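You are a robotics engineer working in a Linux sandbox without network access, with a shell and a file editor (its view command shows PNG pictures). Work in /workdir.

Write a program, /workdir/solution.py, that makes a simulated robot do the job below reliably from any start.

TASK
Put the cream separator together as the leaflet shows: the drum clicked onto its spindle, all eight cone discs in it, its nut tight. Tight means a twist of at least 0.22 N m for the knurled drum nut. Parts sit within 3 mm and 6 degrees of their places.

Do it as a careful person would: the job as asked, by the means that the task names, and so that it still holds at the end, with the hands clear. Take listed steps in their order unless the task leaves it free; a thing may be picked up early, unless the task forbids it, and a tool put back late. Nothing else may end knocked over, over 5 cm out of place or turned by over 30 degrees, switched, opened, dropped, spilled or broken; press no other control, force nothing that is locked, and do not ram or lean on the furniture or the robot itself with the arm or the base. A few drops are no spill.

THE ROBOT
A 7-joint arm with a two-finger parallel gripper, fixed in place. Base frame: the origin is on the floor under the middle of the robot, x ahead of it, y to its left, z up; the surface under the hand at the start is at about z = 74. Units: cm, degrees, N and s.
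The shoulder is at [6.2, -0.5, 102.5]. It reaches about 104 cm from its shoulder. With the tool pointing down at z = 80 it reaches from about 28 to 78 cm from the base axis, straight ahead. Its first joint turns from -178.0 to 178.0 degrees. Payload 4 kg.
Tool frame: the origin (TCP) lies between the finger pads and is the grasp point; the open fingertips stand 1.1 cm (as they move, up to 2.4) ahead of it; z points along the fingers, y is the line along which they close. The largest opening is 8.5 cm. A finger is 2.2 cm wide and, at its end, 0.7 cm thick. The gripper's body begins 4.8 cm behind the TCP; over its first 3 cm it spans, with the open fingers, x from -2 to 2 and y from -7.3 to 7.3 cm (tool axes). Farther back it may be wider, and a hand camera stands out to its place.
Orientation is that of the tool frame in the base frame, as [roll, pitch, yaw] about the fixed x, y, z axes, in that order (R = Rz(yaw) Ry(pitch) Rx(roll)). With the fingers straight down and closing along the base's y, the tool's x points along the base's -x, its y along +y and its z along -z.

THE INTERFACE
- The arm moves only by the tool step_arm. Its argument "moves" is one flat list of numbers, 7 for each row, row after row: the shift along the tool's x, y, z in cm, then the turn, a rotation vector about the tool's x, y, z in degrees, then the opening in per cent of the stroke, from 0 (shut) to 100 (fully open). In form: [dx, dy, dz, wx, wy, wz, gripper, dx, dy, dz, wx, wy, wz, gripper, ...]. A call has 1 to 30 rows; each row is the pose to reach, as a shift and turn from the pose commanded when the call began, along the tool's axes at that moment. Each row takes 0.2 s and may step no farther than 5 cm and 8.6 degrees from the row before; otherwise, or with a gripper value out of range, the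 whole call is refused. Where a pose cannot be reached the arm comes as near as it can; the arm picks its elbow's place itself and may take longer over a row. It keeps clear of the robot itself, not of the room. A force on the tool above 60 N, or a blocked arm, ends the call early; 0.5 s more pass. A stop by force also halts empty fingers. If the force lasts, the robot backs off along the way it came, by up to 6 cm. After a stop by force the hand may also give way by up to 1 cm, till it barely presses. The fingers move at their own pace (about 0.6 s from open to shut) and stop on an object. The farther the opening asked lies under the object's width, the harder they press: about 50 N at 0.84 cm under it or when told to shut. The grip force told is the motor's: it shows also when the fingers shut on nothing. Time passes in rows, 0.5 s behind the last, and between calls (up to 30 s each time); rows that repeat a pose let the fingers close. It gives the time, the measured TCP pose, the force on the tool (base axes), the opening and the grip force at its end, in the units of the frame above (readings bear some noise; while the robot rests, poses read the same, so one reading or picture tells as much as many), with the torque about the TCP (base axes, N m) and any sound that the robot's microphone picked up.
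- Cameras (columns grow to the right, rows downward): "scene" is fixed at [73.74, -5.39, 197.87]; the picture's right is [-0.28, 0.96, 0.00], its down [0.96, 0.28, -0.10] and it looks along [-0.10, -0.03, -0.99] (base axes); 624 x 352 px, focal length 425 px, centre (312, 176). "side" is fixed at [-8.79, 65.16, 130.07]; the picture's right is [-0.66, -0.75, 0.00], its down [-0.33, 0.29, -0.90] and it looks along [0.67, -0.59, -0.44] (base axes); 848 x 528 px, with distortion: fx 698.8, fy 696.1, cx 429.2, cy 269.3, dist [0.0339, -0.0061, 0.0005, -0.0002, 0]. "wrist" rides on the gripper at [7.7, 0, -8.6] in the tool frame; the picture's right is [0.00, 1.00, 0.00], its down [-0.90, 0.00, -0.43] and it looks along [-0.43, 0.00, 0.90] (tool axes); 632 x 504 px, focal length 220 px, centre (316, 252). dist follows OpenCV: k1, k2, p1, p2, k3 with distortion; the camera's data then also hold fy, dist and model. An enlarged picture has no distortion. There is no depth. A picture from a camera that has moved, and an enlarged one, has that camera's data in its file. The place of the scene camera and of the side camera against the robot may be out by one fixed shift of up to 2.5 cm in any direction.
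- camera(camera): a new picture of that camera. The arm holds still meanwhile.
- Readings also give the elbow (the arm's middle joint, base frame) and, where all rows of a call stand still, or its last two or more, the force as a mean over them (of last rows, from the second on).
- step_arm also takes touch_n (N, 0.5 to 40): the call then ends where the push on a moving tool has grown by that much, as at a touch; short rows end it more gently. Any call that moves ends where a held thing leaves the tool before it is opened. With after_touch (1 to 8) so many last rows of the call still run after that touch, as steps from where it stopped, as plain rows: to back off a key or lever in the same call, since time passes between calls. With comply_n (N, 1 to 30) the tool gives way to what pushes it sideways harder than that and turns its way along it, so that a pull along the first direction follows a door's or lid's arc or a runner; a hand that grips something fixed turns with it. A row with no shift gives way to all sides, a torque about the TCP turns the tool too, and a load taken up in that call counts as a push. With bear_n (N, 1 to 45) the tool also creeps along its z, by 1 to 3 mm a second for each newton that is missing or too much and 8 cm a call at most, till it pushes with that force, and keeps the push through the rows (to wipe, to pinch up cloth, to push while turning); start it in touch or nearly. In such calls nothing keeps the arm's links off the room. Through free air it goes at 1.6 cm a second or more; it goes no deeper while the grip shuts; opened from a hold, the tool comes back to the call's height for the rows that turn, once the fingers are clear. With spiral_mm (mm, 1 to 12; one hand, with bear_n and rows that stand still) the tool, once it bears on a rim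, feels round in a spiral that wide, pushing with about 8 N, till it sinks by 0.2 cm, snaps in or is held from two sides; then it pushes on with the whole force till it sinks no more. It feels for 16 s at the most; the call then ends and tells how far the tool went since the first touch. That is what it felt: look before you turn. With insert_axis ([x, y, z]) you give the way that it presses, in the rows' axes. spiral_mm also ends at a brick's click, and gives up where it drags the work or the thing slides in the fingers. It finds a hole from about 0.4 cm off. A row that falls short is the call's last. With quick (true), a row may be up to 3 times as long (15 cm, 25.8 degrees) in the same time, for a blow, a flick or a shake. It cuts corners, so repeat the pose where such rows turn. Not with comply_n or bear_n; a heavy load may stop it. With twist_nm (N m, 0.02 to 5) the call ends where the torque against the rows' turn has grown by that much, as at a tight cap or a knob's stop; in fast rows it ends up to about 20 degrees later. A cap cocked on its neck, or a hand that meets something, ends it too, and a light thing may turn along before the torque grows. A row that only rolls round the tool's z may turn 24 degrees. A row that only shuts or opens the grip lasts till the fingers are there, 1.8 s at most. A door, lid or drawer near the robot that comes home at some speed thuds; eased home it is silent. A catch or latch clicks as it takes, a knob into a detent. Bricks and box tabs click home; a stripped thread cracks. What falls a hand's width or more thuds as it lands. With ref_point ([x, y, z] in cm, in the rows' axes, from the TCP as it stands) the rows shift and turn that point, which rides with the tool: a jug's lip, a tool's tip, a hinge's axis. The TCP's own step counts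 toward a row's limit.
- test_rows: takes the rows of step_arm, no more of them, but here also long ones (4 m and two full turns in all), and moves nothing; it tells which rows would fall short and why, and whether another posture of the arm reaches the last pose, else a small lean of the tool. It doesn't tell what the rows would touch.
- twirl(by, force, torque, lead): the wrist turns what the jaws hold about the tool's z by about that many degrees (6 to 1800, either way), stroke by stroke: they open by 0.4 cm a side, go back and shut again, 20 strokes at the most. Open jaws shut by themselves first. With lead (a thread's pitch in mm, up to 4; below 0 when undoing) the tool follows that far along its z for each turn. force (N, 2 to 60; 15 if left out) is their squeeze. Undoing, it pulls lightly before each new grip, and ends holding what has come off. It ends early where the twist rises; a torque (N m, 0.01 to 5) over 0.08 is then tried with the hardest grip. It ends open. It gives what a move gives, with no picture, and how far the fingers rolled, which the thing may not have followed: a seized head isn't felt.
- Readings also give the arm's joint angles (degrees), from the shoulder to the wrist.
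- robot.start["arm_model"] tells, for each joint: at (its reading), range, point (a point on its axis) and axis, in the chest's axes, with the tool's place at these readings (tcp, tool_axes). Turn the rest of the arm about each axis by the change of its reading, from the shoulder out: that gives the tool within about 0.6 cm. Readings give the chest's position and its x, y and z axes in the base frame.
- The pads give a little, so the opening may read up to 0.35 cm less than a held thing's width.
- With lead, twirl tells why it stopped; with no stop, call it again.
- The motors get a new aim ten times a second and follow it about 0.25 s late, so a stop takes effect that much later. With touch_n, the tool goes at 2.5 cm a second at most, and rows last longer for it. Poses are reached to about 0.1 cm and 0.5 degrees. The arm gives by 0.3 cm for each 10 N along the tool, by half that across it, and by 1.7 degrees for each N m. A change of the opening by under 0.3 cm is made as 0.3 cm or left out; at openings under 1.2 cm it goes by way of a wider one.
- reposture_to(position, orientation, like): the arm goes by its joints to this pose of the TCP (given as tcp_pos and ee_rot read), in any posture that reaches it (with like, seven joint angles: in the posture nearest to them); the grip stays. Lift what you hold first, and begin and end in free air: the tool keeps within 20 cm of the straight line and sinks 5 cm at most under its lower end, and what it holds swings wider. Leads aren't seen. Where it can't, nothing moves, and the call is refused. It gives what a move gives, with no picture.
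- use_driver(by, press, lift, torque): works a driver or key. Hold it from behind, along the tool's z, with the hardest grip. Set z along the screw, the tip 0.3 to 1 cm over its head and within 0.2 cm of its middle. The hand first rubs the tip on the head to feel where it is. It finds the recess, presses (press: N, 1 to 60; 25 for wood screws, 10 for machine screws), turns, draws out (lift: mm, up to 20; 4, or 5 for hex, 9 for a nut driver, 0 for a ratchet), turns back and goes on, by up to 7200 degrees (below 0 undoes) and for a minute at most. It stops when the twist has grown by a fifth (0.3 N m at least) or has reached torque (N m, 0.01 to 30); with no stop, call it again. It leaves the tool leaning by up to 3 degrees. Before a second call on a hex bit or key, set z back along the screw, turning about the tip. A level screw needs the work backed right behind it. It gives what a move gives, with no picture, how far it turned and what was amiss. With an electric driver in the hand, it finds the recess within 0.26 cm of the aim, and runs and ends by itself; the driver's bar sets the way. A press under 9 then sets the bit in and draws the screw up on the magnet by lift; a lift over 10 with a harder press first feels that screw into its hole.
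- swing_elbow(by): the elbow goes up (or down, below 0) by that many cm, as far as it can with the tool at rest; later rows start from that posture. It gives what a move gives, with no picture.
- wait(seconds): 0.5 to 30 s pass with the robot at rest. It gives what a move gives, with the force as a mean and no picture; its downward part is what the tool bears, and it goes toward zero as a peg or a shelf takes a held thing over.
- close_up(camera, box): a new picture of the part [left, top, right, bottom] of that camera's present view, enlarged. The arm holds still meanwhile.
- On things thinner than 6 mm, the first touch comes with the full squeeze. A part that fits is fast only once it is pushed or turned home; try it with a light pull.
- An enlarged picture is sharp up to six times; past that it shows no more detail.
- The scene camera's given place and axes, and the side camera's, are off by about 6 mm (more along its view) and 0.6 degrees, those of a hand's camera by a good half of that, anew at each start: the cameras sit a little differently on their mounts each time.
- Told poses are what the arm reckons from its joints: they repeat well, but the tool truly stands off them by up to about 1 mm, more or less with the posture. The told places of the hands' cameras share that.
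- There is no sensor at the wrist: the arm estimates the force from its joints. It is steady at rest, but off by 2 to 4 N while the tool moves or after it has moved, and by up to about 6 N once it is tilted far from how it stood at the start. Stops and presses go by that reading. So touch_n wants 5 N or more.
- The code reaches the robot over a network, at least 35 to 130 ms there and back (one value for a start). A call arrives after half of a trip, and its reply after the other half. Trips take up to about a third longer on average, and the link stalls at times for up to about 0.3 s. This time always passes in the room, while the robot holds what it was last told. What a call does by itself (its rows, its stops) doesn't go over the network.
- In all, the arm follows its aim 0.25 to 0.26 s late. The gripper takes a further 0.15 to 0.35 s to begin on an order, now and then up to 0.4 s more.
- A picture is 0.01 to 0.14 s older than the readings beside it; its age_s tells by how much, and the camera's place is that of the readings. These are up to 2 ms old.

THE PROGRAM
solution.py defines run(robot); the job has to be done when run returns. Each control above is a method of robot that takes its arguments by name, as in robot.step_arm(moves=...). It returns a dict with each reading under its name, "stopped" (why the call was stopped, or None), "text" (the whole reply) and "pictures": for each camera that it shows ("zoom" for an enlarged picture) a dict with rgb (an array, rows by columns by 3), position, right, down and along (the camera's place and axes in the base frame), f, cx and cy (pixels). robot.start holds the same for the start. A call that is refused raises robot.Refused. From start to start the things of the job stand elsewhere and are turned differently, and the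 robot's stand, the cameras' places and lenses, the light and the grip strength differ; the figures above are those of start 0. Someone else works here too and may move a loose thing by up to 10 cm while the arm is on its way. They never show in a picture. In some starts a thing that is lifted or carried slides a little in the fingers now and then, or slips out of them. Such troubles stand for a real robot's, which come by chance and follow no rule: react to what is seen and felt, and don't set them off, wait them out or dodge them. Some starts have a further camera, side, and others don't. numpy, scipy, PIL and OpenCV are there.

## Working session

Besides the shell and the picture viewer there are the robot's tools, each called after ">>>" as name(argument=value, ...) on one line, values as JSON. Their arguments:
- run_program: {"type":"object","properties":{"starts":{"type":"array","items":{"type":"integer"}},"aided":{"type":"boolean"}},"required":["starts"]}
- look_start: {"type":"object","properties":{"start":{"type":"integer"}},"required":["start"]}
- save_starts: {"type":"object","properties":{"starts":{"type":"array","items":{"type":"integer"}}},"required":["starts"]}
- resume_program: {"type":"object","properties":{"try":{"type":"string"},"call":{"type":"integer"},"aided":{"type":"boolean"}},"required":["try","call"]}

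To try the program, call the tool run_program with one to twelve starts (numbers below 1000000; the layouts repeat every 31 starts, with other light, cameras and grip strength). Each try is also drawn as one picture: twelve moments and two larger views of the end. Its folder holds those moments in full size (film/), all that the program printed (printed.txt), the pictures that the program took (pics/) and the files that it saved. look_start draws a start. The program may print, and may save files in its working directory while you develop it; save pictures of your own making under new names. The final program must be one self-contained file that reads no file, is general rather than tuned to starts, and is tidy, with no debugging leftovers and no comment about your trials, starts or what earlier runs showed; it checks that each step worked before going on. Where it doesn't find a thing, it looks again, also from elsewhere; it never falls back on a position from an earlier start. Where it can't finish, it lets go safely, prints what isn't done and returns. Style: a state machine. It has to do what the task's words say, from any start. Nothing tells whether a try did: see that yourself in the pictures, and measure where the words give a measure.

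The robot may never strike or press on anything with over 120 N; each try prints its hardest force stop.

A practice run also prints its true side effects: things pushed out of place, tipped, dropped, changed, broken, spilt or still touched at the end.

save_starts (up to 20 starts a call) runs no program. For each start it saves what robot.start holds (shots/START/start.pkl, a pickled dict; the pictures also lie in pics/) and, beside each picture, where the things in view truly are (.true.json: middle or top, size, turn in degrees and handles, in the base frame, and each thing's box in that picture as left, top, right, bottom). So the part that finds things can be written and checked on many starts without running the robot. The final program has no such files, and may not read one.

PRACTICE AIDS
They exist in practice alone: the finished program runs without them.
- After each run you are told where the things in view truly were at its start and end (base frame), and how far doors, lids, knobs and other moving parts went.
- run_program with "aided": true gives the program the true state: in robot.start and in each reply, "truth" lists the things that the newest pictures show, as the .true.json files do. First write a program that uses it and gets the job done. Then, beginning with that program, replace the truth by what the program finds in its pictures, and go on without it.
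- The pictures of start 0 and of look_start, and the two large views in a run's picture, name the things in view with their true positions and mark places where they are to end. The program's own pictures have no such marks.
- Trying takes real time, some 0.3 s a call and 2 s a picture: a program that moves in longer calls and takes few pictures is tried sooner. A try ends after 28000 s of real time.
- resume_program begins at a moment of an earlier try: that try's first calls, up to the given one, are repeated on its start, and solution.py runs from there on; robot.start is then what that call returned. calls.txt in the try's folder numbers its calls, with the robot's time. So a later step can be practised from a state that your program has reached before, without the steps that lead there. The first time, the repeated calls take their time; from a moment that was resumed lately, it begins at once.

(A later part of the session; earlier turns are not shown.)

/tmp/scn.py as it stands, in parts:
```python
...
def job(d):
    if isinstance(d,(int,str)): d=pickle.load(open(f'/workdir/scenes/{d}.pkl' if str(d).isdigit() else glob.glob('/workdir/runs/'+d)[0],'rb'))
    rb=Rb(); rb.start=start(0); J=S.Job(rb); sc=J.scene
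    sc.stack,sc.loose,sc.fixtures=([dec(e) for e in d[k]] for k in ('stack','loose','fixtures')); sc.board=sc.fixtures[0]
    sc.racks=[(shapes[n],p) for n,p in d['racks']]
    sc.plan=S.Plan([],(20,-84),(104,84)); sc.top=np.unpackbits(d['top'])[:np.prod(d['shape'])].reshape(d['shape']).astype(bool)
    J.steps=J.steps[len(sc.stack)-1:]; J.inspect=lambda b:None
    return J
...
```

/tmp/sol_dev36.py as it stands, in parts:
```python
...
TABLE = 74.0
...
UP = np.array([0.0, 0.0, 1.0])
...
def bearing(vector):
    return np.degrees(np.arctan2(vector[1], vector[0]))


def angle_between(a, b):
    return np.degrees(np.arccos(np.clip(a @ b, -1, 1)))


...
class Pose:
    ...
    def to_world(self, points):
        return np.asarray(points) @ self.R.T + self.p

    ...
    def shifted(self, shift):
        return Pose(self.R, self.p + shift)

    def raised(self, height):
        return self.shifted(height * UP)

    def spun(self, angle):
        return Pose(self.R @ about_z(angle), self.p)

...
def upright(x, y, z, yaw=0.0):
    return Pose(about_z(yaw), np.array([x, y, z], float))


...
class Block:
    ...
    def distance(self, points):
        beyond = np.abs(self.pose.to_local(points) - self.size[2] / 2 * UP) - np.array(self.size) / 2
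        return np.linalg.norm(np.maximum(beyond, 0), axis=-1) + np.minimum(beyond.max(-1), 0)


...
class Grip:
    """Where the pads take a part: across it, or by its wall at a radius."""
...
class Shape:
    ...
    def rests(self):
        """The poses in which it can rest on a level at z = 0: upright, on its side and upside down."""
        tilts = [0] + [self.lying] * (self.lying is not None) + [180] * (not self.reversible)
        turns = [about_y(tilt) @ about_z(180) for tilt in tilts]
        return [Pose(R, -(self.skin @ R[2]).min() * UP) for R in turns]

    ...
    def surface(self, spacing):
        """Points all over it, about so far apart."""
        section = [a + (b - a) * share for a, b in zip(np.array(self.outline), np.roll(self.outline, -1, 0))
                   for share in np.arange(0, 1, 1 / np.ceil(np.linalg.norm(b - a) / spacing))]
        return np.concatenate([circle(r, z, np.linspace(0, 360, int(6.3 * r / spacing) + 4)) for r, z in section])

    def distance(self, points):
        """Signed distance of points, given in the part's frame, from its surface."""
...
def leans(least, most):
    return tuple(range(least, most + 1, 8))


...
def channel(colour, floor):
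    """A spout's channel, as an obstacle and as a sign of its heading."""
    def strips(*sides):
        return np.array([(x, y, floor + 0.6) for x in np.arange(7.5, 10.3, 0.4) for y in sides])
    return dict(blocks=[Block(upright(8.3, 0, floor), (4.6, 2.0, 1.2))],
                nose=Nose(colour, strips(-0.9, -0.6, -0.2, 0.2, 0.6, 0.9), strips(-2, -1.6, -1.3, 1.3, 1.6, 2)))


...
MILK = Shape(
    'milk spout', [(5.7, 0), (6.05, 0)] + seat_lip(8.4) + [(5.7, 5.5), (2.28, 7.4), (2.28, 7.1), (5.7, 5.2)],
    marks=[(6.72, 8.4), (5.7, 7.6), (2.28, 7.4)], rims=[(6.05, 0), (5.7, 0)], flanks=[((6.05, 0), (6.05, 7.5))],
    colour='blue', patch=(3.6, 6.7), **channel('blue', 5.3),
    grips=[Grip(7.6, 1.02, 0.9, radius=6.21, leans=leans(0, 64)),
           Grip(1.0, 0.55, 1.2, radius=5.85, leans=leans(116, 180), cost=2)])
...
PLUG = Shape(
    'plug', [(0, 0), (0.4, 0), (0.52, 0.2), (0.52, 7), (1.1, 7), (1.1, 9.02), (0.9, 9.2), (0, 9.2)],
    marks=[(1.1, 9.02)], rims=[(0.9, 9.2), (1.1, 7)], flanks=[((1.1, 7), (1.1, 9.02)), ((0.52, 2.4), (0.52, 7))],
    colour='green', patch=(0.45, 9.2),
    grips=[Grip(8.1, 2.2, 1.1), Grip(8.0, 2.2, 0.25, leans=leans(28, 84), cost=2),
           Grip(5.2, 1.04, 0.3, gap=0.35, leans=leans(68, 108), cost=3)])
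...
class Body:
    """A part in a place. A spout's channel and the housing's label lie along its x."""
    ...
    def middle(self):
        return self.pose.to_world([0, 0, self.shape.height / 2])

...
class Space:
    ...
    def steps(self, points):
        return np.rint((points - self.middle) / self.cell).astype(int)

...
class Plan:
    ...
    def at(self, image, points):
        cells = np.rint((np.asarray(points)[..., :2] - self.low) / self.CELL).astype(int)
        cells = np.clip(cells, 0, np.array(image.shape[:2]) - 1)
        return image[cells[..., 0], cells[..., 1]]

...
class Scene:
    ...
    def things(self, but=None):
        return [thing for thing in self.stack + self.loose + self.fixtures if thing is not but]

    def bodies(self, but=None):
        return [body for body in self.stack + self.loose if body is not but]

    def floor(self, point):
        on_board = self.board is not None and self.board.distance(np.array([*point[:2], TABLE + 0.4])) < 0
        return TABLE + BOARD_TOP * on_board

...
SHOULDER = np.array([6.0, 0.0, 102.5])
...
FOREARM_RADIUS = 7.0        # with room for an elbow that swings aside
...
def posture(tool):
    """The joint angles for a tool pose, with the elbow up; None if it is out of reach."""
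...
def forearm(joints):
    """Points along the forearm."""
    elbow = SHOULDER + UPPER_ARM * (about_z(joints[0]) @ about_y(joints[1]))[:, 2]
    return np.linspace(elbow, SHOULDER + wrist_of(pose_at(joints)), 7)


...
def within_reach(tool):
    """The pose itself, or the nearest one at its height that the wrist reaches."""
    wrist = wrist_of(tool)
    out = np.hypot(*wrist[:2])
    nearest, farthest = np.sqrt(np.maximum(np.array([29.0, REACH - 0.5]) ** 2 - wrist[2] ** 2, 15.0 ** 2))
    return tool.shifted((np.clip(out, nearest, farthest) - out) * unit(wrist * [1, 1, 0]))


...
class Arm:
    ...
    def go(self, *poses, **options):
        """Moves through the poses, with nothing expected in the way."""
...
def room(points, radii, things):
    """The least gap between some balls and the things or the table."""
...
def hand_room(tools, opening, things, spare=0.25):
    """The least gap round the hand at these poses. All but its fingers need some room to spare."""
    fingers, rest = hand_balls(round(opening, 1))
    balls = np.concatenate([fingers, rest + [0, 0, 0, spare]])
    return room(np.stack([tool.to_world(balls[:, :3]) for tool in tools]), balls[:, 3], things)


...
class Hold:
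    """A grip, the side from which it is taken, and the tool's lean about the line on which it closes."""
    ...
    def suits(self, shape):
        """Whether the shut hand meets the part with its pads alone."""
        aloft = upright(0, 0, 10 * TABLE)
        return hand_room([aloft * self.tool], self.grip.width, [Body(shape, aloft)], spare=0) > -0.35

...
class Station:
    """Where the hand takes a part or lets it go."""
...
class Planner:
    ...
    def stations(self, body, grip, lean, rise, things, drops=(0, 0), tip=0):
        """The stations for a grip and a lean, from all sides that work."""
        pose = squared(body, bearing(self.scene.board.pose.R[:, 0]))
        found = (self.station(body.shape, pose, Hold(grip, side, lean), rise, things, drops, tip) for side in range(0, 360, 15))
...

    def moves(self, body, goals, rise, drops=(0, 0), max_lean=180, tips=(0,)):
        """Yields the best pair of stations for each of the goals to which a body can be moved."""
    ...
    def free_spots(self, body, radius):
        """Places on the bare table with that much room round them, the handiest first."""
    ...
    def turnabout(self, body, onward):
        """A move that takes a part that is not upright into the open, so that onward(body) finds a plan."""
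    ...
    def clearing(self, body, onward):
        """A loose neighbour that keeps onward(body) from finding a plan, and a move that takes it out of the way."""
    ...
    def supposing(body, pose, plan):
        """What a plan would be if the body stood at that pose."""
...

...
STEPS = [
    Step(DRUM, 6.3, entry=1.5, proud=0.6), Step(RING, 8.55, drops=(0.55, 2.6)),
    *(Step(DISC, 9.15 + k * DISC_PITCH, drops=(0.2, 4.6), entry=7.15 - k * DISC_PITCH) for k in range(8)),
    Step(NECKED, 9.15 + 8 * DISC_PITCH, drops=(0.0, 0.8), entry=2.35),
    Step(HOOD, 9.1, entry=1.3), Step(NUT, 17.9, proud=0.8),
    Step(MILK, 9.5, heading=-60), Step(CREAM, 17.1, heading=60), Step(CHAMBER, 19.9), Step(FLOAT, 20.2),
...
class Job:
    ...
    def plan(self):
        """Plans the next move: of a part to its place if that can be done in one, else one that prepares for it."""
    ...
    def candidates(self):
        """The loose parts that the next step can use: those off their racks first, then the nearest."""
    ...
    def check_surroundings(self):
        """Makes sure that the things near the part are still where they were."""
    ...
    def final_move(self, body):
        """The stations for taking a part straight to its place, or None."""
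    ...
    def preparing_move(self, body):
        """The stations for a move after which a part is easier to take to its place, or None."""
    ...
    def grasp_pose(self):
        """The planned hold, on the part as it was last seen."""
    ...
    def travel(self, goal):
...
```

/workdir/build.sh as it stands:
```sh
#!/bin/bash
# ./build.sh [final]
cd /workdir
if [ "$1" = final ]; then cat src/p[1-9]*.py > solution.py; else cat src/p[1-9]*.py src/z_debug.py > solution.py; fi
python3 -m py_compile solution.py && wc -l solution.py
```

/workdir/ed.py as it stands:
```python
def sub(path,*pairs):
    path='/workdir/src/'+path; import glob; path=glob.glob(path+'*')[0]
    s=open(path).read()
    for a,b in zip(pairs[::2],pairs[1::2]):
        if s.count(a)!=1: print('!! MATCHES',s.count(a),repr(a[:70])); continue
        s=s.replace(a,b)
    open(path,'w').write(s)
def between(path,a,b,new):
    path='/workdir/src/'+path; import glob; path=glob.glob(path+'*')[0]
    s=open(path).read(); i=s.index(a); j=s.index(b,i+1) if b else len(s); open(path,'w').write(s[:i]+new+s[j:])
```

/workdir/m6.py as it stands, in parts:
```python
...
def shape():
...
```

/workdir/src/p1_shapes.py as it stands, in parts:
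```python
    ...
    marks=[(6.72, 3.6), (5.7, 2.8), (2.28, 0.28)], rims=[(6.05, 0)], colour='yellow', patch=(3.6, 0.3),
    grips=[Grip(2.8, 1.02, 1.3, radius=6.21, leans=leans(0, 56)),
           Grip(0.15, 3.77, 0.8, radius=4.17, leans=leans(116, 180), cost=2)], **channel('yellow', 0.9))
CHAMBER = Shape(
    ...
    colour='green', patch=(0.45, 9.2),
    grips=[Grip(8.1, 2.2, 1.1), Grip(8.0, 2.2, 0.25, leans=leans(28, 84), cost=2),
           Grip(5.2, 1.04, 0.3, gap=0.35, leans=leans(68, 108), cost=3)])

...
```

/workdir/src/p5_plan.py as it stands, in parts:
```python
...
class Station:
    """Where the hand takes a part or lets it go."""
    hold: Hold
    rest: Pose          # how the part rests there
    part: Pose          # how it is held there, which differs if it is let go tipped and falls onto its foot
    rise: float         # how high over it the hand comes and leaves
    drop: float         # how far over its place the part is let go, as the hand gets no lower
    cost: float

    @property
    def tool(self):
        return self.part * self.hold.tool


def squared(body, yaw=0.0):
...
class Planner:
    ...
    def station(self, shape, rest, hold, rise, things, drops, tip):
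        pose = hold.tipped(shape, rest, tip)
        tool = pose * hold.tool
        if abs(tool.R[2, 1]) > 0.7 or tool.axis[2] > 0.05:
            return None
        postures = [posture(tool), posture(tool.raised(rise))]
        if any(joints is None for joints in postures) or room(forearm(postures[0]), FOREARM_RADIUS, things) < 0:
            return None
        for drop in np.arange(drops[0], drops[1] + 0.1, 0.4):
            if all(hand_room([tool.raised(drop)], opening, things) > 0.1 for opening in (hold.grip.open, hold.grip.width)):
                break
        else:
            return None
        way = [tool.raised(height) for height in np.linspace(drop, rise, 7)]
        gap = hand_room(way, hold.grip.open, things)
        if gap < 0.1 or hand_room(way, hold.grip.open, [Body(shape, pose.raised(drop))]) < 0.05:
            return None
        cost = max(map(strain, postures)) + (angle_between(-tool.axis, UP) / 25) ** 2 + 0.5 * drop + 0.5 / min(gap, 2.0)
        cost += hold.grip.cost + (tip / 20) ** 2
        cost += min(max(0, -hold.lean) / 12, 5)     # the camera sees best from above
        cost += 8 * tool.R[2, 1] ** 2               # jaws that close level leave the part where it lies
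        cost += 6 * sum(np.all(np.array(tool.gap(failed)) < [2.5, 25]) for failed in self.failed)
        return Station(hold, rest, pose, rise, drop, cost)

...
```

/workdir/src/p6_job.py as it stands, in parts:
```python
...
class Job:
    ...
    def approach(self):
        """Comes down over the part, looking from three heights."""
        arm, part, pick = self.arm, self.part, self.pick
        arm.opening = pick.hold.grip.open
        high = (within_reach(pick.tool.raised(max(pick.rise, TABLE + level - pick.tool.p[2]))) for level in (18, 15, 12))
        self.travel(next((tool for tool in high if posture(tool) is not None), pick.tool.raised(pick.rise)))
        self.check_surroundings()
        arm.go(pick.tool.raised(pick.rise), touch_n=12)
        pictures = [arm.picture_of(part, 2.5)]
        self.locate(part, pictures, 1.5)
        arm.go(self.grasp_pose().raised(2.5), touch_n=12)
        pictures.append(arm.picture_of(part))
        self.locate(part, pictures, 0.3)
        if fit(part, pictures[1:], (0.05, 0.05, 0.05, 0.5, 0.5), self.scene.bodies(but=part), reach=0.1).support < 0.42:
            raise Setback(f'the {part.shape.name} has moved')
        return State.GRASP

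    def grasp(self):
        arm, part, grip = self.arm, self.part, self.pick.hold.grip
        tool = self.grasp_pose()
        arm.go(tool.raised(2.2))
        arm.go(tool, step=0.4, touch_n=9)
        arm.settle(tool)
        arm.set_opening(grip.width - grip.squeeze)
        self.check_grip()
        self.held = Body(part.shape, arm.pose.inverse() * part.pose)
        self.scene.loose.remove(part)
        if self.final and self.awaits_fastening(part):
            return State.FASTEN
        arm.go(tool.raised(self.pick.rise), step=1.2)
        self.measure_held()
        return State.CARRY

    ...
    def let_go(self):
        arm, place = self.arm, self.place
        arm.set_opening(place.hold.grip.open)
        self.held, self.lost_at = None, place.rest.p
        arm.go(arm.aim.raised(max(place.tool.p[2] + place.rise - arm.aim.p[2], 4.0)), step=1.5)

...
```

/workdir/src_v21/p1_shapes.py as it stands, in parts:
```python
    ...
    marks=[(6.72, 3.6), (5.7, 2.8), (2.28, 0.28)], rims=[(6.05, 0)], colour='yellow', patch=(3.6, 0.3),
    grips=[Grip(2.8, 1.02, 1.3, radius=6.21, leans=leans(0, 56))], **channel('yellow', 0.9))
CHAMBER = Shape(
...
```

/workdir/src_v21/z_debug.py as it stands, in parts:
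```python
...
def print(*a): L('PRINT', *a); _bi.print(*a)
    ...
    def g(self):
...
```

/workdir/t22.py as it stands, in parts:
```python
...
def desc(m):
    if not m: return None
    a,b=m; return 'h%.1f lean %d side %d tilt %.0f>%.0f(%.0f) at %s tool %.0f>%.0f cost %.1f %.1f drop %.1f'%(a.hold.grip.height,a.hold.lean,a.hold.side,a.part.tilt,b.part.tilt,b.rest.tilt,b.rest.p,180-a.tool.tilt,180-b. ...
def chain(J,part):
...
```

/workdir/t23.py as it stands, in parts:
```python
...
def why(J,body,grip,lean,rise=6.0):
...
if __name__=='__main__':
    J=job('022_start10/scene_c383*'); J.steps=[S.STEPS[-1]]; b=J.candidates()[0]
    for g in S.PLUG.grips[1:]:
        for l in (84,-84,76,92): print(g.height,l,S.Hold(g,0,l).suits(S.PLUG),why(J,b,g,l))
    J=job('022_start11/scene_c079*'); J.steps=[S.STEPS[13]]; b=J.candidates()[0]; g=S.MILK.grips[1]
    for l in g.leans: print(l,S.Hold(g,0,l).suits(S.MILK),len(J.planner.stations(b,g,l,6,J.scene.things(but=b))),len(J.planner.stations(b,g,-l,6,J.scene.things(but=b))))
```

```bash
cd /workdir && python3 - <<'E'
from ed import *
sub('p1',"""    grips=[Grip(8.1, 2.2, 1.1), Grip(8.0, 2.2, 0.25, leans=leans(28, 84), cost=2),
           Grip(5.2, 1.04, 0.3, gap=0.35, leans=leans(68, 108), cost=3)])""","""    grips=[Grip(8.1, 2.2, 1.1), Grip(8.0, 2.2, 0.25, gap=0.45, leans=leans(28, 116), cost=2),
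           *(Grip(height, 1.04, 0.3, gap=0.35, leans=leans(68, 116), cost=3) for height in (5.6, 4.2, 2.8))])""")
E
cat > t24.py <<'E'
from t23 import *
rng=np.random.default_rng(0)
for name in ('022_start10/scene_c383*',):
  for k in range(14):
    J=job(name); J.steps=[S.STEPS[-1]]; b=J.candidates()[0]; tank=J.scene.stack[-1]
    J.steps=[S.replace(J.steps[0],height=tank.pose.p[2]+.3-J.scene.stack[0].pose.p[2])]
    while 1:
        off=rng.uniform(-3.5,3.5,2); pose=S.upright(0,0,tank.pose.p[2]+.3,rng.uniform(0,360))*S.PLUG.rests()[1]
        pose=pose.shifted([*(tank.pose.p[:2]+off-S.Body(S.PLUG,pose).middle[:2]),0])
        if tank.distance(pose.to_world(S.PLUG.surface(.3))).min()>-.08: break
    b.pose=pose; print(off); chain(J,b)
J=job('022_start11/scene_c079*'); J.steps=[S.STEPS[13]]; b=J.candidates()[0]; g=S.MILK.grips[1]
for l in (148,-148,164): print(l,[s.hold.side for s in J.planner.stations(b,g,l,6,J.scene.things(but=b))])
print(J.planner.free_spots(b,8.7))
print(desc(J.planner.turnabout(b,lambda m:True)))
E
python3 t24.py
```

```text
[ 0.96 -1.61]
   prep h8.0 lean 100 side 165 tilt 85>85(85) at [ 49.38 -35.76  74.5 ] tool 21>15 cost 6.0 3.4 drop 0.0 1s
   final h8.0 lean 44 side 180 tilt 85>0(0) at [63.34  7.15 97.23] tool 41>44 cost 6.0 5.4 drop 0.0 0s
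[ 2.26 -0.14]
   prep h8.0 lean 92 side 165 tilt 85>85(85) at [ 49.38 -35.76  74.5 ] tool 16>7 cost 5.2 2.9 drop 0.0 1s
   final h8.0 lean 44 side 180 tilt 85>0(0) at [63.34  7.15 97.23] tool 41>44 cost 6.0 5.4 drop 0.0 0s
[2.17 0.42]
   prep h8.0 lean 92 side 165 tilt 85>85(85) at [ 49.38 -35.76  74.5 ] tool 16>7 cost 4.8 2.9 drop 0.0 1s
   final h8.0 lean 44 side 180 tilt 85>0(0) at [63.34  7.15 97.23] tool 41>44 cost 6.0 5.4 drop 0.0 0s
[-1.34 -1.61]
   prep h8.0 lean 100 side 165 tilt 85>85(85) at [ 49.38 -35.76  74.5 ] tool 21>15 cost 5.8 3.4 drop 0.0 1s
   final h8.0 lean 44 side 180 tilt 85>0(0) at [63.34  7.15 97.23] tool 41>44 cost 6.0 5.4 drop 0.0 0s
[ 0.55 -2.14]
   prep h8.0 lean -92 side 15 tilt 85>85(85) at [ 49.38 -35.76  74.5 ] tool 16>7 cost 9.9 7.9 drop 0.0 1s
   final h8.0 lean 44 side 180 tilt 85>0(0) at [63.34  7.15 97.23] tool 41>44 cost 6.0 5.4 drop 0.0 0s
[1.48 0.48]
   prep h8.0 lean 108 side 195 tilt 85>85(85) at [ 49.38 -35.76  74.5 ] tool 27>23 cost 6.4 4.0 drop 0.0 1s
   final h8.0 lean 44 side 180 tilt 85>0(0) at [63.34  7.15 97.23] tool 41>44 cost 6.0 5.4 drop 0.0 0s
[0.23 2.19]
   prep h8.0 lean 100 side 195 tilt 85>85(85) at [ 49.38 -35.76  74.5 ] tool 21>15 cost 4.8 3.4 drop 0.0 1s
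   final h8.0 lean 44 side 180 tilt 85>0(0) at [63.34  7.15 97.23] tool 41>44 cost 6.0 5.4 drop 0.0 0s
[ 1.37 -1.2 ]
   prep h8.0 lean 100 side 165 tilt 85>85(85) at [ 49.38 -35.76  74.5 ] tool 21>15 cost 4.9 3.4 drop 0.0 1s
   final h8.0 lean 44 side 180 tilt 85>0(0) at [63.34  7.15 97.23] tool 41>44 cost 6.0 5.4 drop 0.0 0s
[-2.44  0.63]
   prep None 1s
[-1.87  1.74]
   prep None 1s
[-0.72 -2.08]
   prep h8.0 lean 100 side 165 tilt 85>85(85) at [ 49.38 -35.76  74.5 ] tool 21>15 cost 4.8 3.4 drop 0.0 1s
   final h8.0 lean 44 side 180 tilt 85>0(0) at [63.34  7.15 97.23] tool 41>44 cost 6.0 5.4 drop 0.0 0s
[0.22 2.39]
   prep h8.0 lean -92 side 345 tilt 85>85(85) at [ 49.38 -35.76  74.5 ] tool 16>7 cost 10.3 7.9 drop 0.0 1s
   final h8.0 lean 44 side 180 tilt 85>0(0) at [63.34  7.15 97.23] tool 41>44 cost 6.0 5.4 drop 0.0 0s
[-0.42  1.91]
   prep None 1s
[1.84 0.8 ]
   prep h8.0 lean 100 side 165 tilt 85>85(85) at [ 49.38 -35.76  74.5 ] tool 21>15 cost 5.3 3.4 drop 0.0 1s
   final h8.0 lean 44 side 180 tilt 85>0(0) at [63.34  7.15 97.23] tool 41>44 cost 6.0 5.4 drop 0.0 0s
148 [75, 90, 105, 120, 135, 165, 180, 195]
-148 [0, 15, 30, 45, 60, 285, 300, 315, 330, 345]
164 [60, 75, 90, 105, 120, 135, 165, 180]
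[array([ 58., -12.]), array([64., -8.]), array([ 52., -16.]), array([ 52., -24.]), array([ 54., -32.]), array([72., -8.])]
h1.0 lean 172 side 90 tilt 180>180(180) at [ 58.  -12.   82.4] tool 8>8 cost 2.9 2.4 drop 0.0
```

```bash
cd /workdir && cat > t25.py <<'E'
from t23 import *
J=job('022_start11/scene_c079*'); J.steps=[S.STEPS[13]]; b=J.candidates()[0]; g=S.MILK.grips[1]
P=J.planner; rest=S.MILK.rests()[1]
for spot in P.free_spots(b,8.7)[:3]:
  for yaw in (90,-90,0,45,-45,135,-135,180):
    goal=S.upright(0,0,74,S.bearing(spot-S.SHOULDER[:2])+yaw)*rest; goal=goal.shifted([*(spot-S.Body(S.MILK,goal).middle[:2]),0])
    m=next(P.moves(b,[goal],4,drops=(0,1.2)),None)
    print(spot,yaw,desc(m),'|',desc(P.supposing(b,goal,J.final_move)),flush=True)
E
python3 t25.py
```

```text
[ 58. -12.] 90 None | None
[ 58. -12.] -90 None | None
[ 58. -12.] 0 None | None
[ 58. -12.] 45 None | None
[ 58. -12.] -45 None | None
[ 58. -12.] 135 None | None
[ 58. -12.] -135 None | None
[ 58. -12.] 180 None | None
[64. -8.] 90 None | None
[64. -8.] -90 None | None
[64. -8.] 0 None | None
[64. -8.] 45 None | None
[64. -8.] -45 None | None
[64. -8.] 135 None | None
[64. -8.] -135 None | None
[64. -8.] 180 None | None
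[ 52. -16.] 90 None | None
[ 52. -16.] -90 None | None
[ 52. -16.] 0 None | None
[ 52. -16.] 45 None | None
[ 52. -16.] -45 None | None
[ 52. -16.] 135 None | None
[ 52. -16.] -135 None | None
[ 52. -16.] 180 None | None
```

```bash
cd /workdir && cat > t25.py <<'E'
from t23 import *
J=job('022_start11/scene_c079*'); J.steps=[S.STEPS[13]]; b=J.candidates()[0]; g=S.MILK.grips[0]
P=J.planner; rest=S.MILK.rests()[1]
spot=P.free_spots(b,8.7)[0]
for yaw in (90,180):
    goal=S.upright(0,0,74,S.bearing(spot-S.SHOULDER[:2])+yaw)*rest; goal=goal.shifted([*(spot-S.Body(S.MILK,goal).middle[:2]),0])
    b.pose=goal; print(goal.R,goal.p)
    for r in (6.21,-6.21):
      for l in (48,-48):
        gg=S.replace(g,radius=r); print(yaw,r,l,S.Hold(gg,0,l).suits(S.MILK),why(J,b,gg,l))
print([(l,S.Hold(g,0,l).suits(S.MILK)) for l in g.leans])
print(J.goal().p,[ (t.shape.name,t.pose.p) for t in J.scene.bodies() if np.linalg.norm(t.middle-b.middle)<25])
E
python3 t25.py | cut -c1-400
```

```text
[[-0.02  0.97  0.22]
 [-0.09 -0.22  0.97]
 [ 1.    0.    0.09]] [ 57.06 -16.08  80.03]
90 6.21 48 True [(0, 'fa25.7', 'hand 5.48 5.46', 'own -0.55'), (15, 'fa23.3', 'hand 3.53 3.67', 'own -0.51'), (30, 'reach'), (330, 'fa25.6', 'hand 5.96 6.18', 'own -0.60'), (345, 'fa26.5', 'hand 6.73 6.87', 'own -0.59')]
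90 6.21 -48 True [(150, 'reach'), (165, 'fa23.3', 'hand -1.01 -1.01', 'own -0.51'), (180, 'fa25.7', 'hand 1.03 1.03', 'own -0.55'), (195, 'fa26.5', 'hand 3.14 3.14', 'own -0.59'), (210, 'fa25.6', 'hand 5.11 5.11', 'own -0.60')]
90 -6.21 48 True [(0, 'fa25.7', 'hand -1.55 -1.55', 'own -0.55'), (15, 'fa26.5', 'hand 0.18 0.18', 'own -0.59'), (30, 'fa25.6', 'hand 1.98 1.98', 'own -0.60'), (330, 'fa19.4', 'hand -2.23 -2.23', 'own -0.59'), (345, 'fa23.3', 'hand -2.19 -2.19', 'own -0.51')]
90 -6.21 -48 True [(150, 'reach'), (165, 'fa26.5', 'hand 6.73 6.87', 'own -0.59'), (180, 'fa25.7', 'hand 5.48 5.46', 'own -0.55'), (195, 'fa23.3', 'hand 3.53 3.67', 'own -0.51'), (210, 'reach')]
[[ 0.09  0.22 -0.97]
 [-0.02  0.97  0.22]
 [ 1.    0.    0.09]] [ 62.08 -12.94  80.03]
180 6.21 48 True [(0, 'reach'), (15, 'fa23.3', 'hand -1.16 -1.04', 'own -0.51'), (30, 'fa19.4', 'hand -1.75 -1.75', 'own -0.59'), (330, 'fa25.6', 'hand 4.73 4.73', 'own -0.60'), (345, 'fa26.5', 'hand 3.06 3.06', 'own -0.59')]
180 6.21 -48 True [(150, 'fa19.4', 'hand 1.78 2.06', 'own -0.59'), (165, 'fa23.3', 'hand 3.53 3.67', 'own -0.51'), (180, 'fa25.7', 'hand 5.48 5.46', 'own -0.55'), (195, 'fa26.5', 'hand 6.73 6.87', 'own -0.59'), (210, 'fa25.6', 'hand 7.96 8.24', 'own -0.60')]
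180 -6.21 48 True [(0, 'reach'), (15, 'fa26.5', 'hand 6.73 6.87', 'own -0.59'), (30, 'fa25.6', 'hand 7.96 8.24', 'own -0.60'), (330, 'fa19.4', 'hand 0.38 0.38', 'own -0.59'), (345, 'fa23.3', 'hand 1.38 1.38', 'own -0.51')]
180 -6.21 -48 True [(150, 'fa25.6', 'hand 5.58 5.84', 'own -0.60'), (165, 'fa26.5', 'hand 3.45 3.66', 'own -0.59'), (180, 'fa25.7', 'hand 0.93 1.00', 'own -0.55'), (195, 'fa23.3', 'hand -1.16 -1.04', 'own -0.51'), (210, 'fa19.4', 'hand -1.75 -1.75', 'own -0.59')]
[(0, np.True_), (8, np.True_), (16, np.True_), (24, np.True_), (32, np.True_), (40, np.True_), (48, np.True_), (56, np.True_), (64, np.False_)]
[48.44  7.32 83.46] [('housing', array([48.44,  7.32, 73.96])), ('cream spout', array([ 71.51, -28.36,  74.  ])), ('drum hood', array([ 34.31, -13.58,  74.  ])), ('drum nut', array([59.61,  8.8 , 74.  ])), ('milk spout', array([ 62.08, -12.94,  80.03]))]
```

```bash
cd /workdir && python3 - <<'E'
from ed import *
sub('p5',"""    drop: float         # how far over its place the part is let go, as the hand gets no lower
    cost: float

    @property
    def tool(self):
        return self.part * self.hold.tool
""","""    drop: float         # how far over its place the part is let go, as the hand gets no lower
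    way: np.ndarray     # the direction in which the open hand comes clear of the part
    cost: float

    @property
    def tool(self):
        return self.part * self.hold.tool
""","""        postures = [posture(tool), posture(tool.raised(rise))]
        if any(joints is None for joints in postures) or room(forearm(postures[0]), FOREARM_RADIUS, things) < 0:
            return None
""","""        joints = posture(tool)
        if joints is None or room(forearm(joints), FOREARM_RADIUS, things) < 0:
            return None
""","""        way = [tool.raised(height) for height in np.linspace(drop, rise, 7)]
        gap = hand_room(way, hold.grip.open, things)
        if gap < 0.1 or hand_room(way, hold.grip.open, [Body(shape, pose.raised(drop))]) < 0.05:
            return None
        cost = max(map(strain, postures)) + (angle_between(-tool.axis, UP) / 25) ** 2 + 0.5 * drop + 0.5 / min(gap, 2.0)
        cost += hold.grip.cost + (tip / 20) ** 2
""","""        straight = [tool.raised(height) for height in np.linspace(drop, rise, 7)]
        slanted = [straight[0].shifted(-distance * tool.axis) for distance in np.linspace(0, rise - drop, 7)]
        slanted += [slanted[-1].raised(height) for height in (1.5, 3, 5, 7)]
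        for way, tools in ((UP, straight), (-tool.axis, slanted)):
            if hand_room(tools, hold.grip.open, [Body(shape, pose.raised(drop))]) > 0.05:
                break
        else:
            return None
        postures = [joints, posture(straight[-1]), posture(tools[-1])]
        gap = hand_room(straight + tools * (tools is slanted), hold.grip.open, things)
        if gap < 0.1 or any(joints is None for joints in postures):
            return None
        cost = max(map(strain, postures)) + (angle_between(-tool.axis, UP) / 25) ** 2 + 0.5 * drop + 0.5 / min(gap, 2.0)
        cost += hold.grip.cost + (tip / 20) ** 2 + 3 * (tools is slanted)
""","""return Station(hold, rest, pose, rise, drop, cost)""","""return Station(hold, rest, pose, rise, drop, way, cost)""")
sub('p6',"""        high = (within_reach(pick.tool.raised(max(pick.rise, TABLE + level - pick.tool.p[2]))) for level in (18, 15, 12))
        self.travel(next((tool for tool in high if posture(tool) is not None), pick.tool.raised(pick.rise)))
        self.check_surroundings()
        arm.go(pick.tool.raised(pick.rise), touch_n=12)
""","""        over = pick.tool.shifted(pick.rise * pick.way)
        high = (within_reach(over.raised(max(0, TABLE + level - over.p[2]))) for level in (18, 15, 12))
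        self.travel(next((tool for tool in high if posture(tool) is not None), over))
        self.check_surroundings()
        arm.go(over, touch_n=12)
""","arm.go(self.grasp_pose().raised(2.5), touch_n=12)","arm.go(self.grasp_pose().shifted(2.5 * pick.way), touch_n=12)",
"        arm.go(tool.raised(2.2))\n","        arm.go(tool.shifted(2.2 * self.pick.way))\n",
"arm.go(arm.aim.raised(max(place.tool.p[2] + place.rise - arm.aim.p[2], 4.0)), step=1.5)","arm.go(arm.aim.shifted(max(place.tool.p[2] + place.rise - arm.aim.p[2], 4.0) * place.way), step=1.5)")
E
cat > t26.py <<'E'
"""planner coverage on random resting poses: t26.py N names..."""
from t22 import *
import sys
rng=np.random.default_rng(int(sys.argv[2])); N=int(sys.argv[1])
for name in sys.argv[3:]:
  shape=[s for n,s in shapes.items() if n.endswith(name)][0]
  for rest in shape.rests()[1:]:
    ok=0
    for k in range(N):
        lay=int(rng.integers(31)); J=job(lay); sc=J.scene; H=sc.stack[0]
        i=[s.shape for s in S.STEPS].index(shape)
        for s in S.STEPS[:i]:
            sc.loose.remove([b for b in sc.loose if b.shape is s.shape][0]); sc.stack.append(S.Body(s.shape,H.pose.raised(s.height).spun(s.heading)))
        J.steps=S.STEPS[i:]; b=J.candidates()[0]; home=b.middle.copy()
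        while 1:
            p=(home+(H.pose.p-home)*rng.uniform())[:2]+rng.normal(0,7,2)
            pose=S.upright(0,0,sc.floor(np.r_[p,74]),rng.uniform(0,360))*rest
            if shape.nose and rest.tilt<170: pose=pose.spun(rng.uniform(-115,115))
            pose=pose.shifted([*(p-S.Body(shape,pose).middle[:2]),0]); pts=pose.to_world(shape.surface(.8))
            if sc.plan.at(sc.top,p) and min(t.distance(pts).min() for t in sc.things(but=b))>-.03: break
        b.pose=pose; t=time.process_time(); steps=[]
        for _ in range(5):
            m=J.final_move(b)
            if m: steps.append('F'); ok+=1; break
            m=J.preparing_move(b); part=b
            if not m: part,m=J.planner.clearing(b,lambda x:J.final_move(x) or J.preparing_move(x))
            if not m: steps.append('X'); break
            part.pose=m[1].rest; steps.append('%s%.0f'%('' if part is b else 'c',m[1].rest.tilt))
        print('%s(%.0fs%s)'%('>'.join(steps),time.process_time()-t,' L%d %s'%(lay,p.round()) if steps[-1]!='F' else ''),end=' ',flush=True)
    print('\n==',shape.name,'tilt %.0f'%rest.tilt,ok,'/',N)
E
python3 t22.py; (timeout 560 python3 t26.py 6 0 'milk spout' tank > v/c1.txt &  timeout 560 python3 t26.py 6 0 'cream spout' plug hood 'necked disc' > v/c2.txt; wait); cat v/c1.txt v/c2.txt
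```

```text
022_start10/scene_c383* [68.04  9.51 97.96] 86.5812903629696 [('plug', 4, np.float32(85.12481)), ('milk spout', 52, np.float32(84.895134)), ('cream spout', 77, None), ('float chamber', 77, None), ('milk tank', 59, np.float32(61.520172)), ('drum base', 48, np.float32(106.41724))]
   prep h8.0 lean 100 side 195 tilt 87>85(85) at [ 49.38 -35.76  74.5 ] tool 20>15 cost 5.4 3.4 drop 0.0 1s
   final h8.0 lean 44 side 180 tilt 85>0(0) at [63.34  7.15 97.23] tool 41>44 cost 6.0 5.4 drop 0.0 0s
022_start11/scene_c503* [60.98 17.21 74.5 ] 85.12431238773371 [('plug', 4, np.float32(85.12481)), ('milk spout', 52, np.float32(84.895134)), ('cream spout', 77, None), ('float chamber', 77, None), ('milk tank', 59, np.float32(61.520172)), ('drum base', 48, np.float32(106.41724))]
   prep h5.6 lean 92 side 195 tilt 85>85(85) at [57.24 -9.59 74.5 ] tool 16>7 cost 6.4 4.2 drop 0.0 3s
   final h8.0 lean 44 side 180 tilt 85>0(0) at [48.44  7.32 89.56] tool 41>44 cost 6.0 6.0 drop 0.0 0s
022_start11/scene_c079* [ 78.95 -14.79  82.4 ] 180.0 [('plug', 4, np.float32(85.12481)), ('milk spout', 52, np.float32(84.895134)), ('cream spout', 77, None), ('float chamber', 77, None), ('milk tank', 59, np.float32(61.520172)), ('drum base', 48, np.float32(106.41724))]
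   prep None 16sTraceback (most recent call last):
  File "/workdir/t26.py", line 10, in <module>
    lay=int(rng.integers(31)); J=job(lay); sc=J.scene; H=sc.stack[0]
                                 ~~~^^^^^
  File "/workdir/scn.py", line 13, in job
    if isinstance(d,(int,str)): d=pickle.load(open(f'/workdir/scenes/{d}.pkl' if str(d).isdigit() else glob.glob('/workdir/runs/'+d)[0],'rb'))
                                              ~~~~^^^^^^^^^^^^^^^^^^^^^^^^^^^^^^^^^^^^^^^^^^^^^^^^^^^^^^^^^^^^^^^^^^^^^^^^^^^^^^^^^^^^^^^^^^^
FileNotFoundError: [Errno 2] No such file or directory: '/workdir/scenes/26.pkl'
Traceback (most recent call last):
  File "/workdir/t26.py", line 10, in <module>
    lay=int(rng.integers(31)); J=job(lay); sc=J.scene; H=sc.stack[0]
                                 ~~~^^^^^
  File "/workdir/scn.py", line 13, in job
    if isinstance(d,(int,str)): d=pickle.load(open(f'/workdir/scenes/{d}.pkl' if str(d).isdigit() else glob.glob('/workdir/runs/'+d)[0],'rb'))
                                              ~~~~^^^^^^^^^^^^^^^^^^^^^^^^^^^^^^^^^^^^^^^^^^^^^^^^^^^^^^^^^^^^^^^^^^^^^^^^^^^^^^^^^^^^^^^^^^^
FileNotFoundError: [Errno 2] No such file or directory: '/workdir/scenes/26.pkl'
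```

```bash
cd /workdir && ls scenes; python3 - <<'E'
import glob,shutil,os
# fill the scene cache from the first scene of complete runs
for d in sorted(glob.glob('runs/01[89]_*')+glob.glob('runs/02*')):
    i=int(d.split('start')[1].split('_')[0])%31; f=sorted(glob.glob(d+'/scene_c*.pkl'))
    if f: shutil.copy(f[0],f'scenes/{i}.pkl')
print(sorted(int(f[7:-4]) for f in glob.glob('scenes/*.pkl')))
E
sed -i "s/lay=int(rng.integers(31)); J/lay=int(rng.choice([int(f[7:-4]) for f in sorted(glob.glob('scenes\/*.pkl'))])); J/" t26.py
(timeout 560 python3 t26.py 6 0 'milk spout' tank > v/c1.txt 2>&1 &  timeout 560 python3 t26.py 6 0 'cream spout' plug hood 'necked disc' > v/c2.txt 2>&1; wait); cat v/c1.txt v/c2.txt
```

```text
0.pkl
1.pkl
10.pkl
11.pkl
12.pkl
13.pkl
14.pkl
15.pkl
16.pkl
17.pkl
18.pkl
19.pkl
2.pkl
20.pkl
3.pkl
4.pkl
5.pkl
6.pkl
7.pkl
8.pkl
9.pkl
[0, 1, 2, 3, 4, 5, 6, 7, 8, 9, 10, 11, 12, 13, 14, 15, 16, 17, 18, 19, 20, 21, 22, 23, 24, 25, 26]
0>F(2s) X(2s L24 [69.  3.]) F(2s) F(3s) X(11s L19 [ 72. -18.]) X(18s L19 [ 72. -11.]) 
== milk spout tilt 85 3 / 6
85>F(2s) X(56s L8 [ 80. -18.]) X(43s L8 [76. -1.]) 85>F(4s) 85>F(6s) 85>F(2s) 
== milk spout tilt 180 4 / 6
F(2s) F(1s) X(0s L19 [ 60. -59.]) F(1s) F(2s) F(2s) 
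== milk tank tilt 62 5 / 6
X(0s L21 [ 44. -52.]) X(0s L8 [ 50. -27.]) X(0s L3 [ 50. -28.]) X(0s L13 [ 50. -33.]) X(0s L21 [ 43. -31.]) X(0s L22 [39. -6.]) 
== milk tank tilt 180 0 / 6
X(295s L5 [ 72. -23.]) 
```

```bash
cd /workdir && python3 - <<'E'
from ed import *
sub('p1',"""    grips=[Grip(2.8, 1.02, 1.3, radius=6.21, leans=leans(0, 56)),
           Grip(0.15, 3.77, 0.8, radius=4.17, leans=leans(116, 180), cost=2)], **channel('yellow', 0.9))""","""    grips=[Grip(2.8, 1.02, 1.3, radius=6.21, leans=leans(0, 56))], **channel('yellow', 0.9))""")
E
(timeout 570 python3 t26.py 14 1 'cone disc' nut float > v/c1.txt 2>&1 &  timeout 570 python3 t26.py 10 1 plug base hood 'necked disc' > v/c2.txt 2>&1; wait); cat v/c1.txt v/c2.txt
```

```text
0>F(4s) 0>F(4s) 180>0>F(8s) 0>F(4s) 0>F(4s) 180>0>F(8s) 0>F(4s) 0>F(4s) 0>F(3s) 0>F(4s) 180>0>F(9s) 0>F(3s) 0>F(4s) 0>F(4s) 
== cone disc tilt 180 14 / 14
0>F(4s) 0>F(2s) 0>F(1s) 0>F(3s) 0>F(2s) 0>F(3s) 0>F(3s) 0>F(2s) 0>F(2s) X(1s L2 [82. -6.]) X(1s L18 [69.  0.]) 0>F(2s) 0>F(5s) 0>F(2s) 
== drum nut tilt 90 12 / 14
X(2s L7 [60. 15.]) 0>F(2s) 0>F(2s) 0>F(2s) X(1s L22 [56. 31.]) X(2s L18 [56. 18.]) 0>F(4s) 0>F(3s) 0>F(3s) 0>F(3s) 0>F(2s) 0>F(3s) 0>F(2s) 0>F(2s) 
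== float tilt 90 11 / 14
F(0s) 85>F(2s) 85>F(2s) 85>F(2s) F(0s) F(0s) F(0s) F(0s) 85>F(1s) F(0s) 
== plug tilt 85 10 / 10
85>F(2s) 85>F(2s) 85>F(2s) 85>F(2s) 85>F(2s) 85>F(3s) 85>F(2s) 85>F(2s) 85>F(2s) 85>F(2s) 
== plug tilt 180 10 / 10
0>F(1s) X(3s L8 [47.  1.]) c0>0>F(3s) 0>F(1s) 0>F(1s) 106>0>F(2s) 0>F(1s) 0>F(1s) 0>F(1s) 106>0>F(2s) 
== drum base tilt 106 9 / 10
106>0>F(2s) 106>0>F(1s) c0>106>0>F(4s) c0>106>0>F(5s) 106>0>F(2s) 106>0>F(3s) c0>106>0>F(4s) 106>0>F(2s) c0>106>0>F(3s) c0>106>0>F(3s) 
== drum base tilt 180 10 / 10
F(1s) F(0s) F(0s) F(1s) F(1s) 0>F(2s) F(0s) F(1s) 90>0>F(4s) 0>F(2s) 
== drum hood tilt 90 10 / 10
90>0>F(3s) 90>0>F(3s) 90>0>F(3s) 90>F(1s) 90>0>F(3s) 90>0>F(4s) 90>0>F(4s) 90>0>F(4s) 90>0>F(4s) 90>F(2s) 
== drum hood tilt 180 10 / 10
0>F(2s) 0>F(3s) 0>F(2s) 0>F(2s) 0>F(4s) 0>F(4s) 0>F(2s) 0>F(2s) 0>F(2s) 0>F(3s) 
== necked disc tilt 113 10 / 10
0>F(2s) 113>0>F(9s) 0>F(2s) 0>F(1s) 0>F(1s) 0>F(1s) 0>F(2s) 0>F(2s) 0>F(2s) 0>F(2s) 
== necked disc tilt 180 10 / 10
```

```bash
cd /workdir && ./build.sh && cat sm.py && cat t5.py | head -30
```

```text
2184 solution.py
"""sm.py RUNGLOB : a short account of runs"""
import sys,glob,re
for d in sorted(glob.glob('/workdir/runs/'+sys.argv[1]),key=lambda d:(d.split('_start')[0],int(d.split('start')[1]))):
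    L=open(d+'/log.txt').read().split('\n'); out=[]; st=''; pic=0
    for k,l in enumerate(L):
        m=re.search(r' i\[(?:\d+, )*(\d+)\]',l)
        if m: pic=int(m.group(1))
        if re.match(r'[A-Z]{3,} ',l) and not l.startswith(('PRINT','STOP')): st=l; tries=0
        part=' '.join(st.split()[1:-1])
        if l.startswith('PRINT'): out.append('!%s @%s i%d'%(l[6:70],st.split()[-1],pic))
        if 'plan final=False' in l: out.append('stop(%s)'%part)
        if st.startswith('SET') and "touch_n': 6.5" in l and 'step_' in l and 'changed by' in l and re.match(r'  c\d+ t\d+ step_[23] ',L[k+1]): out.append('catch(%s)'%part.split()[0])
        if 'ASIDE' in l: out.append(re.sub(r'\s+',' ',l.strip())[6:])
        if 'twirl' in l and l.startswith('  c') and 'rose to' in l: out.append('tight')
        if 'heard' in l: out.append('heard '+l.split('heard:')[1].strip()[:12])
        if st.startswith('CHECK') and part in('plug','drum nut','rubber ring') and l.startswith('  fit') and L[k+1].startswith(('CHOOSE','FINISH')): out.append(part.split()[-1]+re.sub(r'\s+',' ',re.search(r'rel(\[.*?\])',l).group(1))+re.search(r'tilt (\S+)',l).group(1))
    print(d.split('/')[-1],'; '.join(out))
"""t5.py scenes : planner dry run"""
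from scn import *
import sys,os
np.set_printoptions(precision=1,suppress=True,linewidth=200)
SHOW=os.environ.get('SHOW','').split(','); N=int(os.environ.get('N',99))
for i in sys.argv[1:]:
    J=job(i); sc=J.scene; out=[]; t0=time.time()
    for _ in range(N):
        if not J.steps: break
        try:
            st=S.State.CHOOSE
            for k in range(8):
                if st is S.State.CHOOSE: J.choose()
                t=time.time(); J.plan()
                if J.part.shape.name in SHOW or not J.final or J.pick.cost+J.place.cost>9: out.append('%s%s h%.1f l%d s%d d%.1f c%.0f+%.0f %.0fs'%(J.part.shape.name.split()[0],'' if J.final else '>tip%.0f'%J.place.part.tilt if J.place.rest.tilt<1<J.place.part.tilt else '>lie%.0f'%J.place.part.tilt if J.place.part.tilt>20 else '>stop',J.pick.hold.grip.height,J.pick.hold.lean,J.pick.hold.side,J.place.drop,J.pick.cost,J.place.cost,time.time()-t))
                J.part.pose=J.place.rest
                if J.final: break
                st=S.State.PLAN if J.part.shape is J.steps[0].shape else S.State.CHOOSE
            sc.loose.remove(J.part)
        except S.Setback as e: out.append('!! %s'%e); sc.loose.remove(J.part)
        sc.stack.append(S.Body(J.steps[0].shape,J.goal())); J.steps.pop(0); J.moves=0
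    print(i,'; '.join(out),'[%.0fs]'%(time.time()-t0),flush=True)
```

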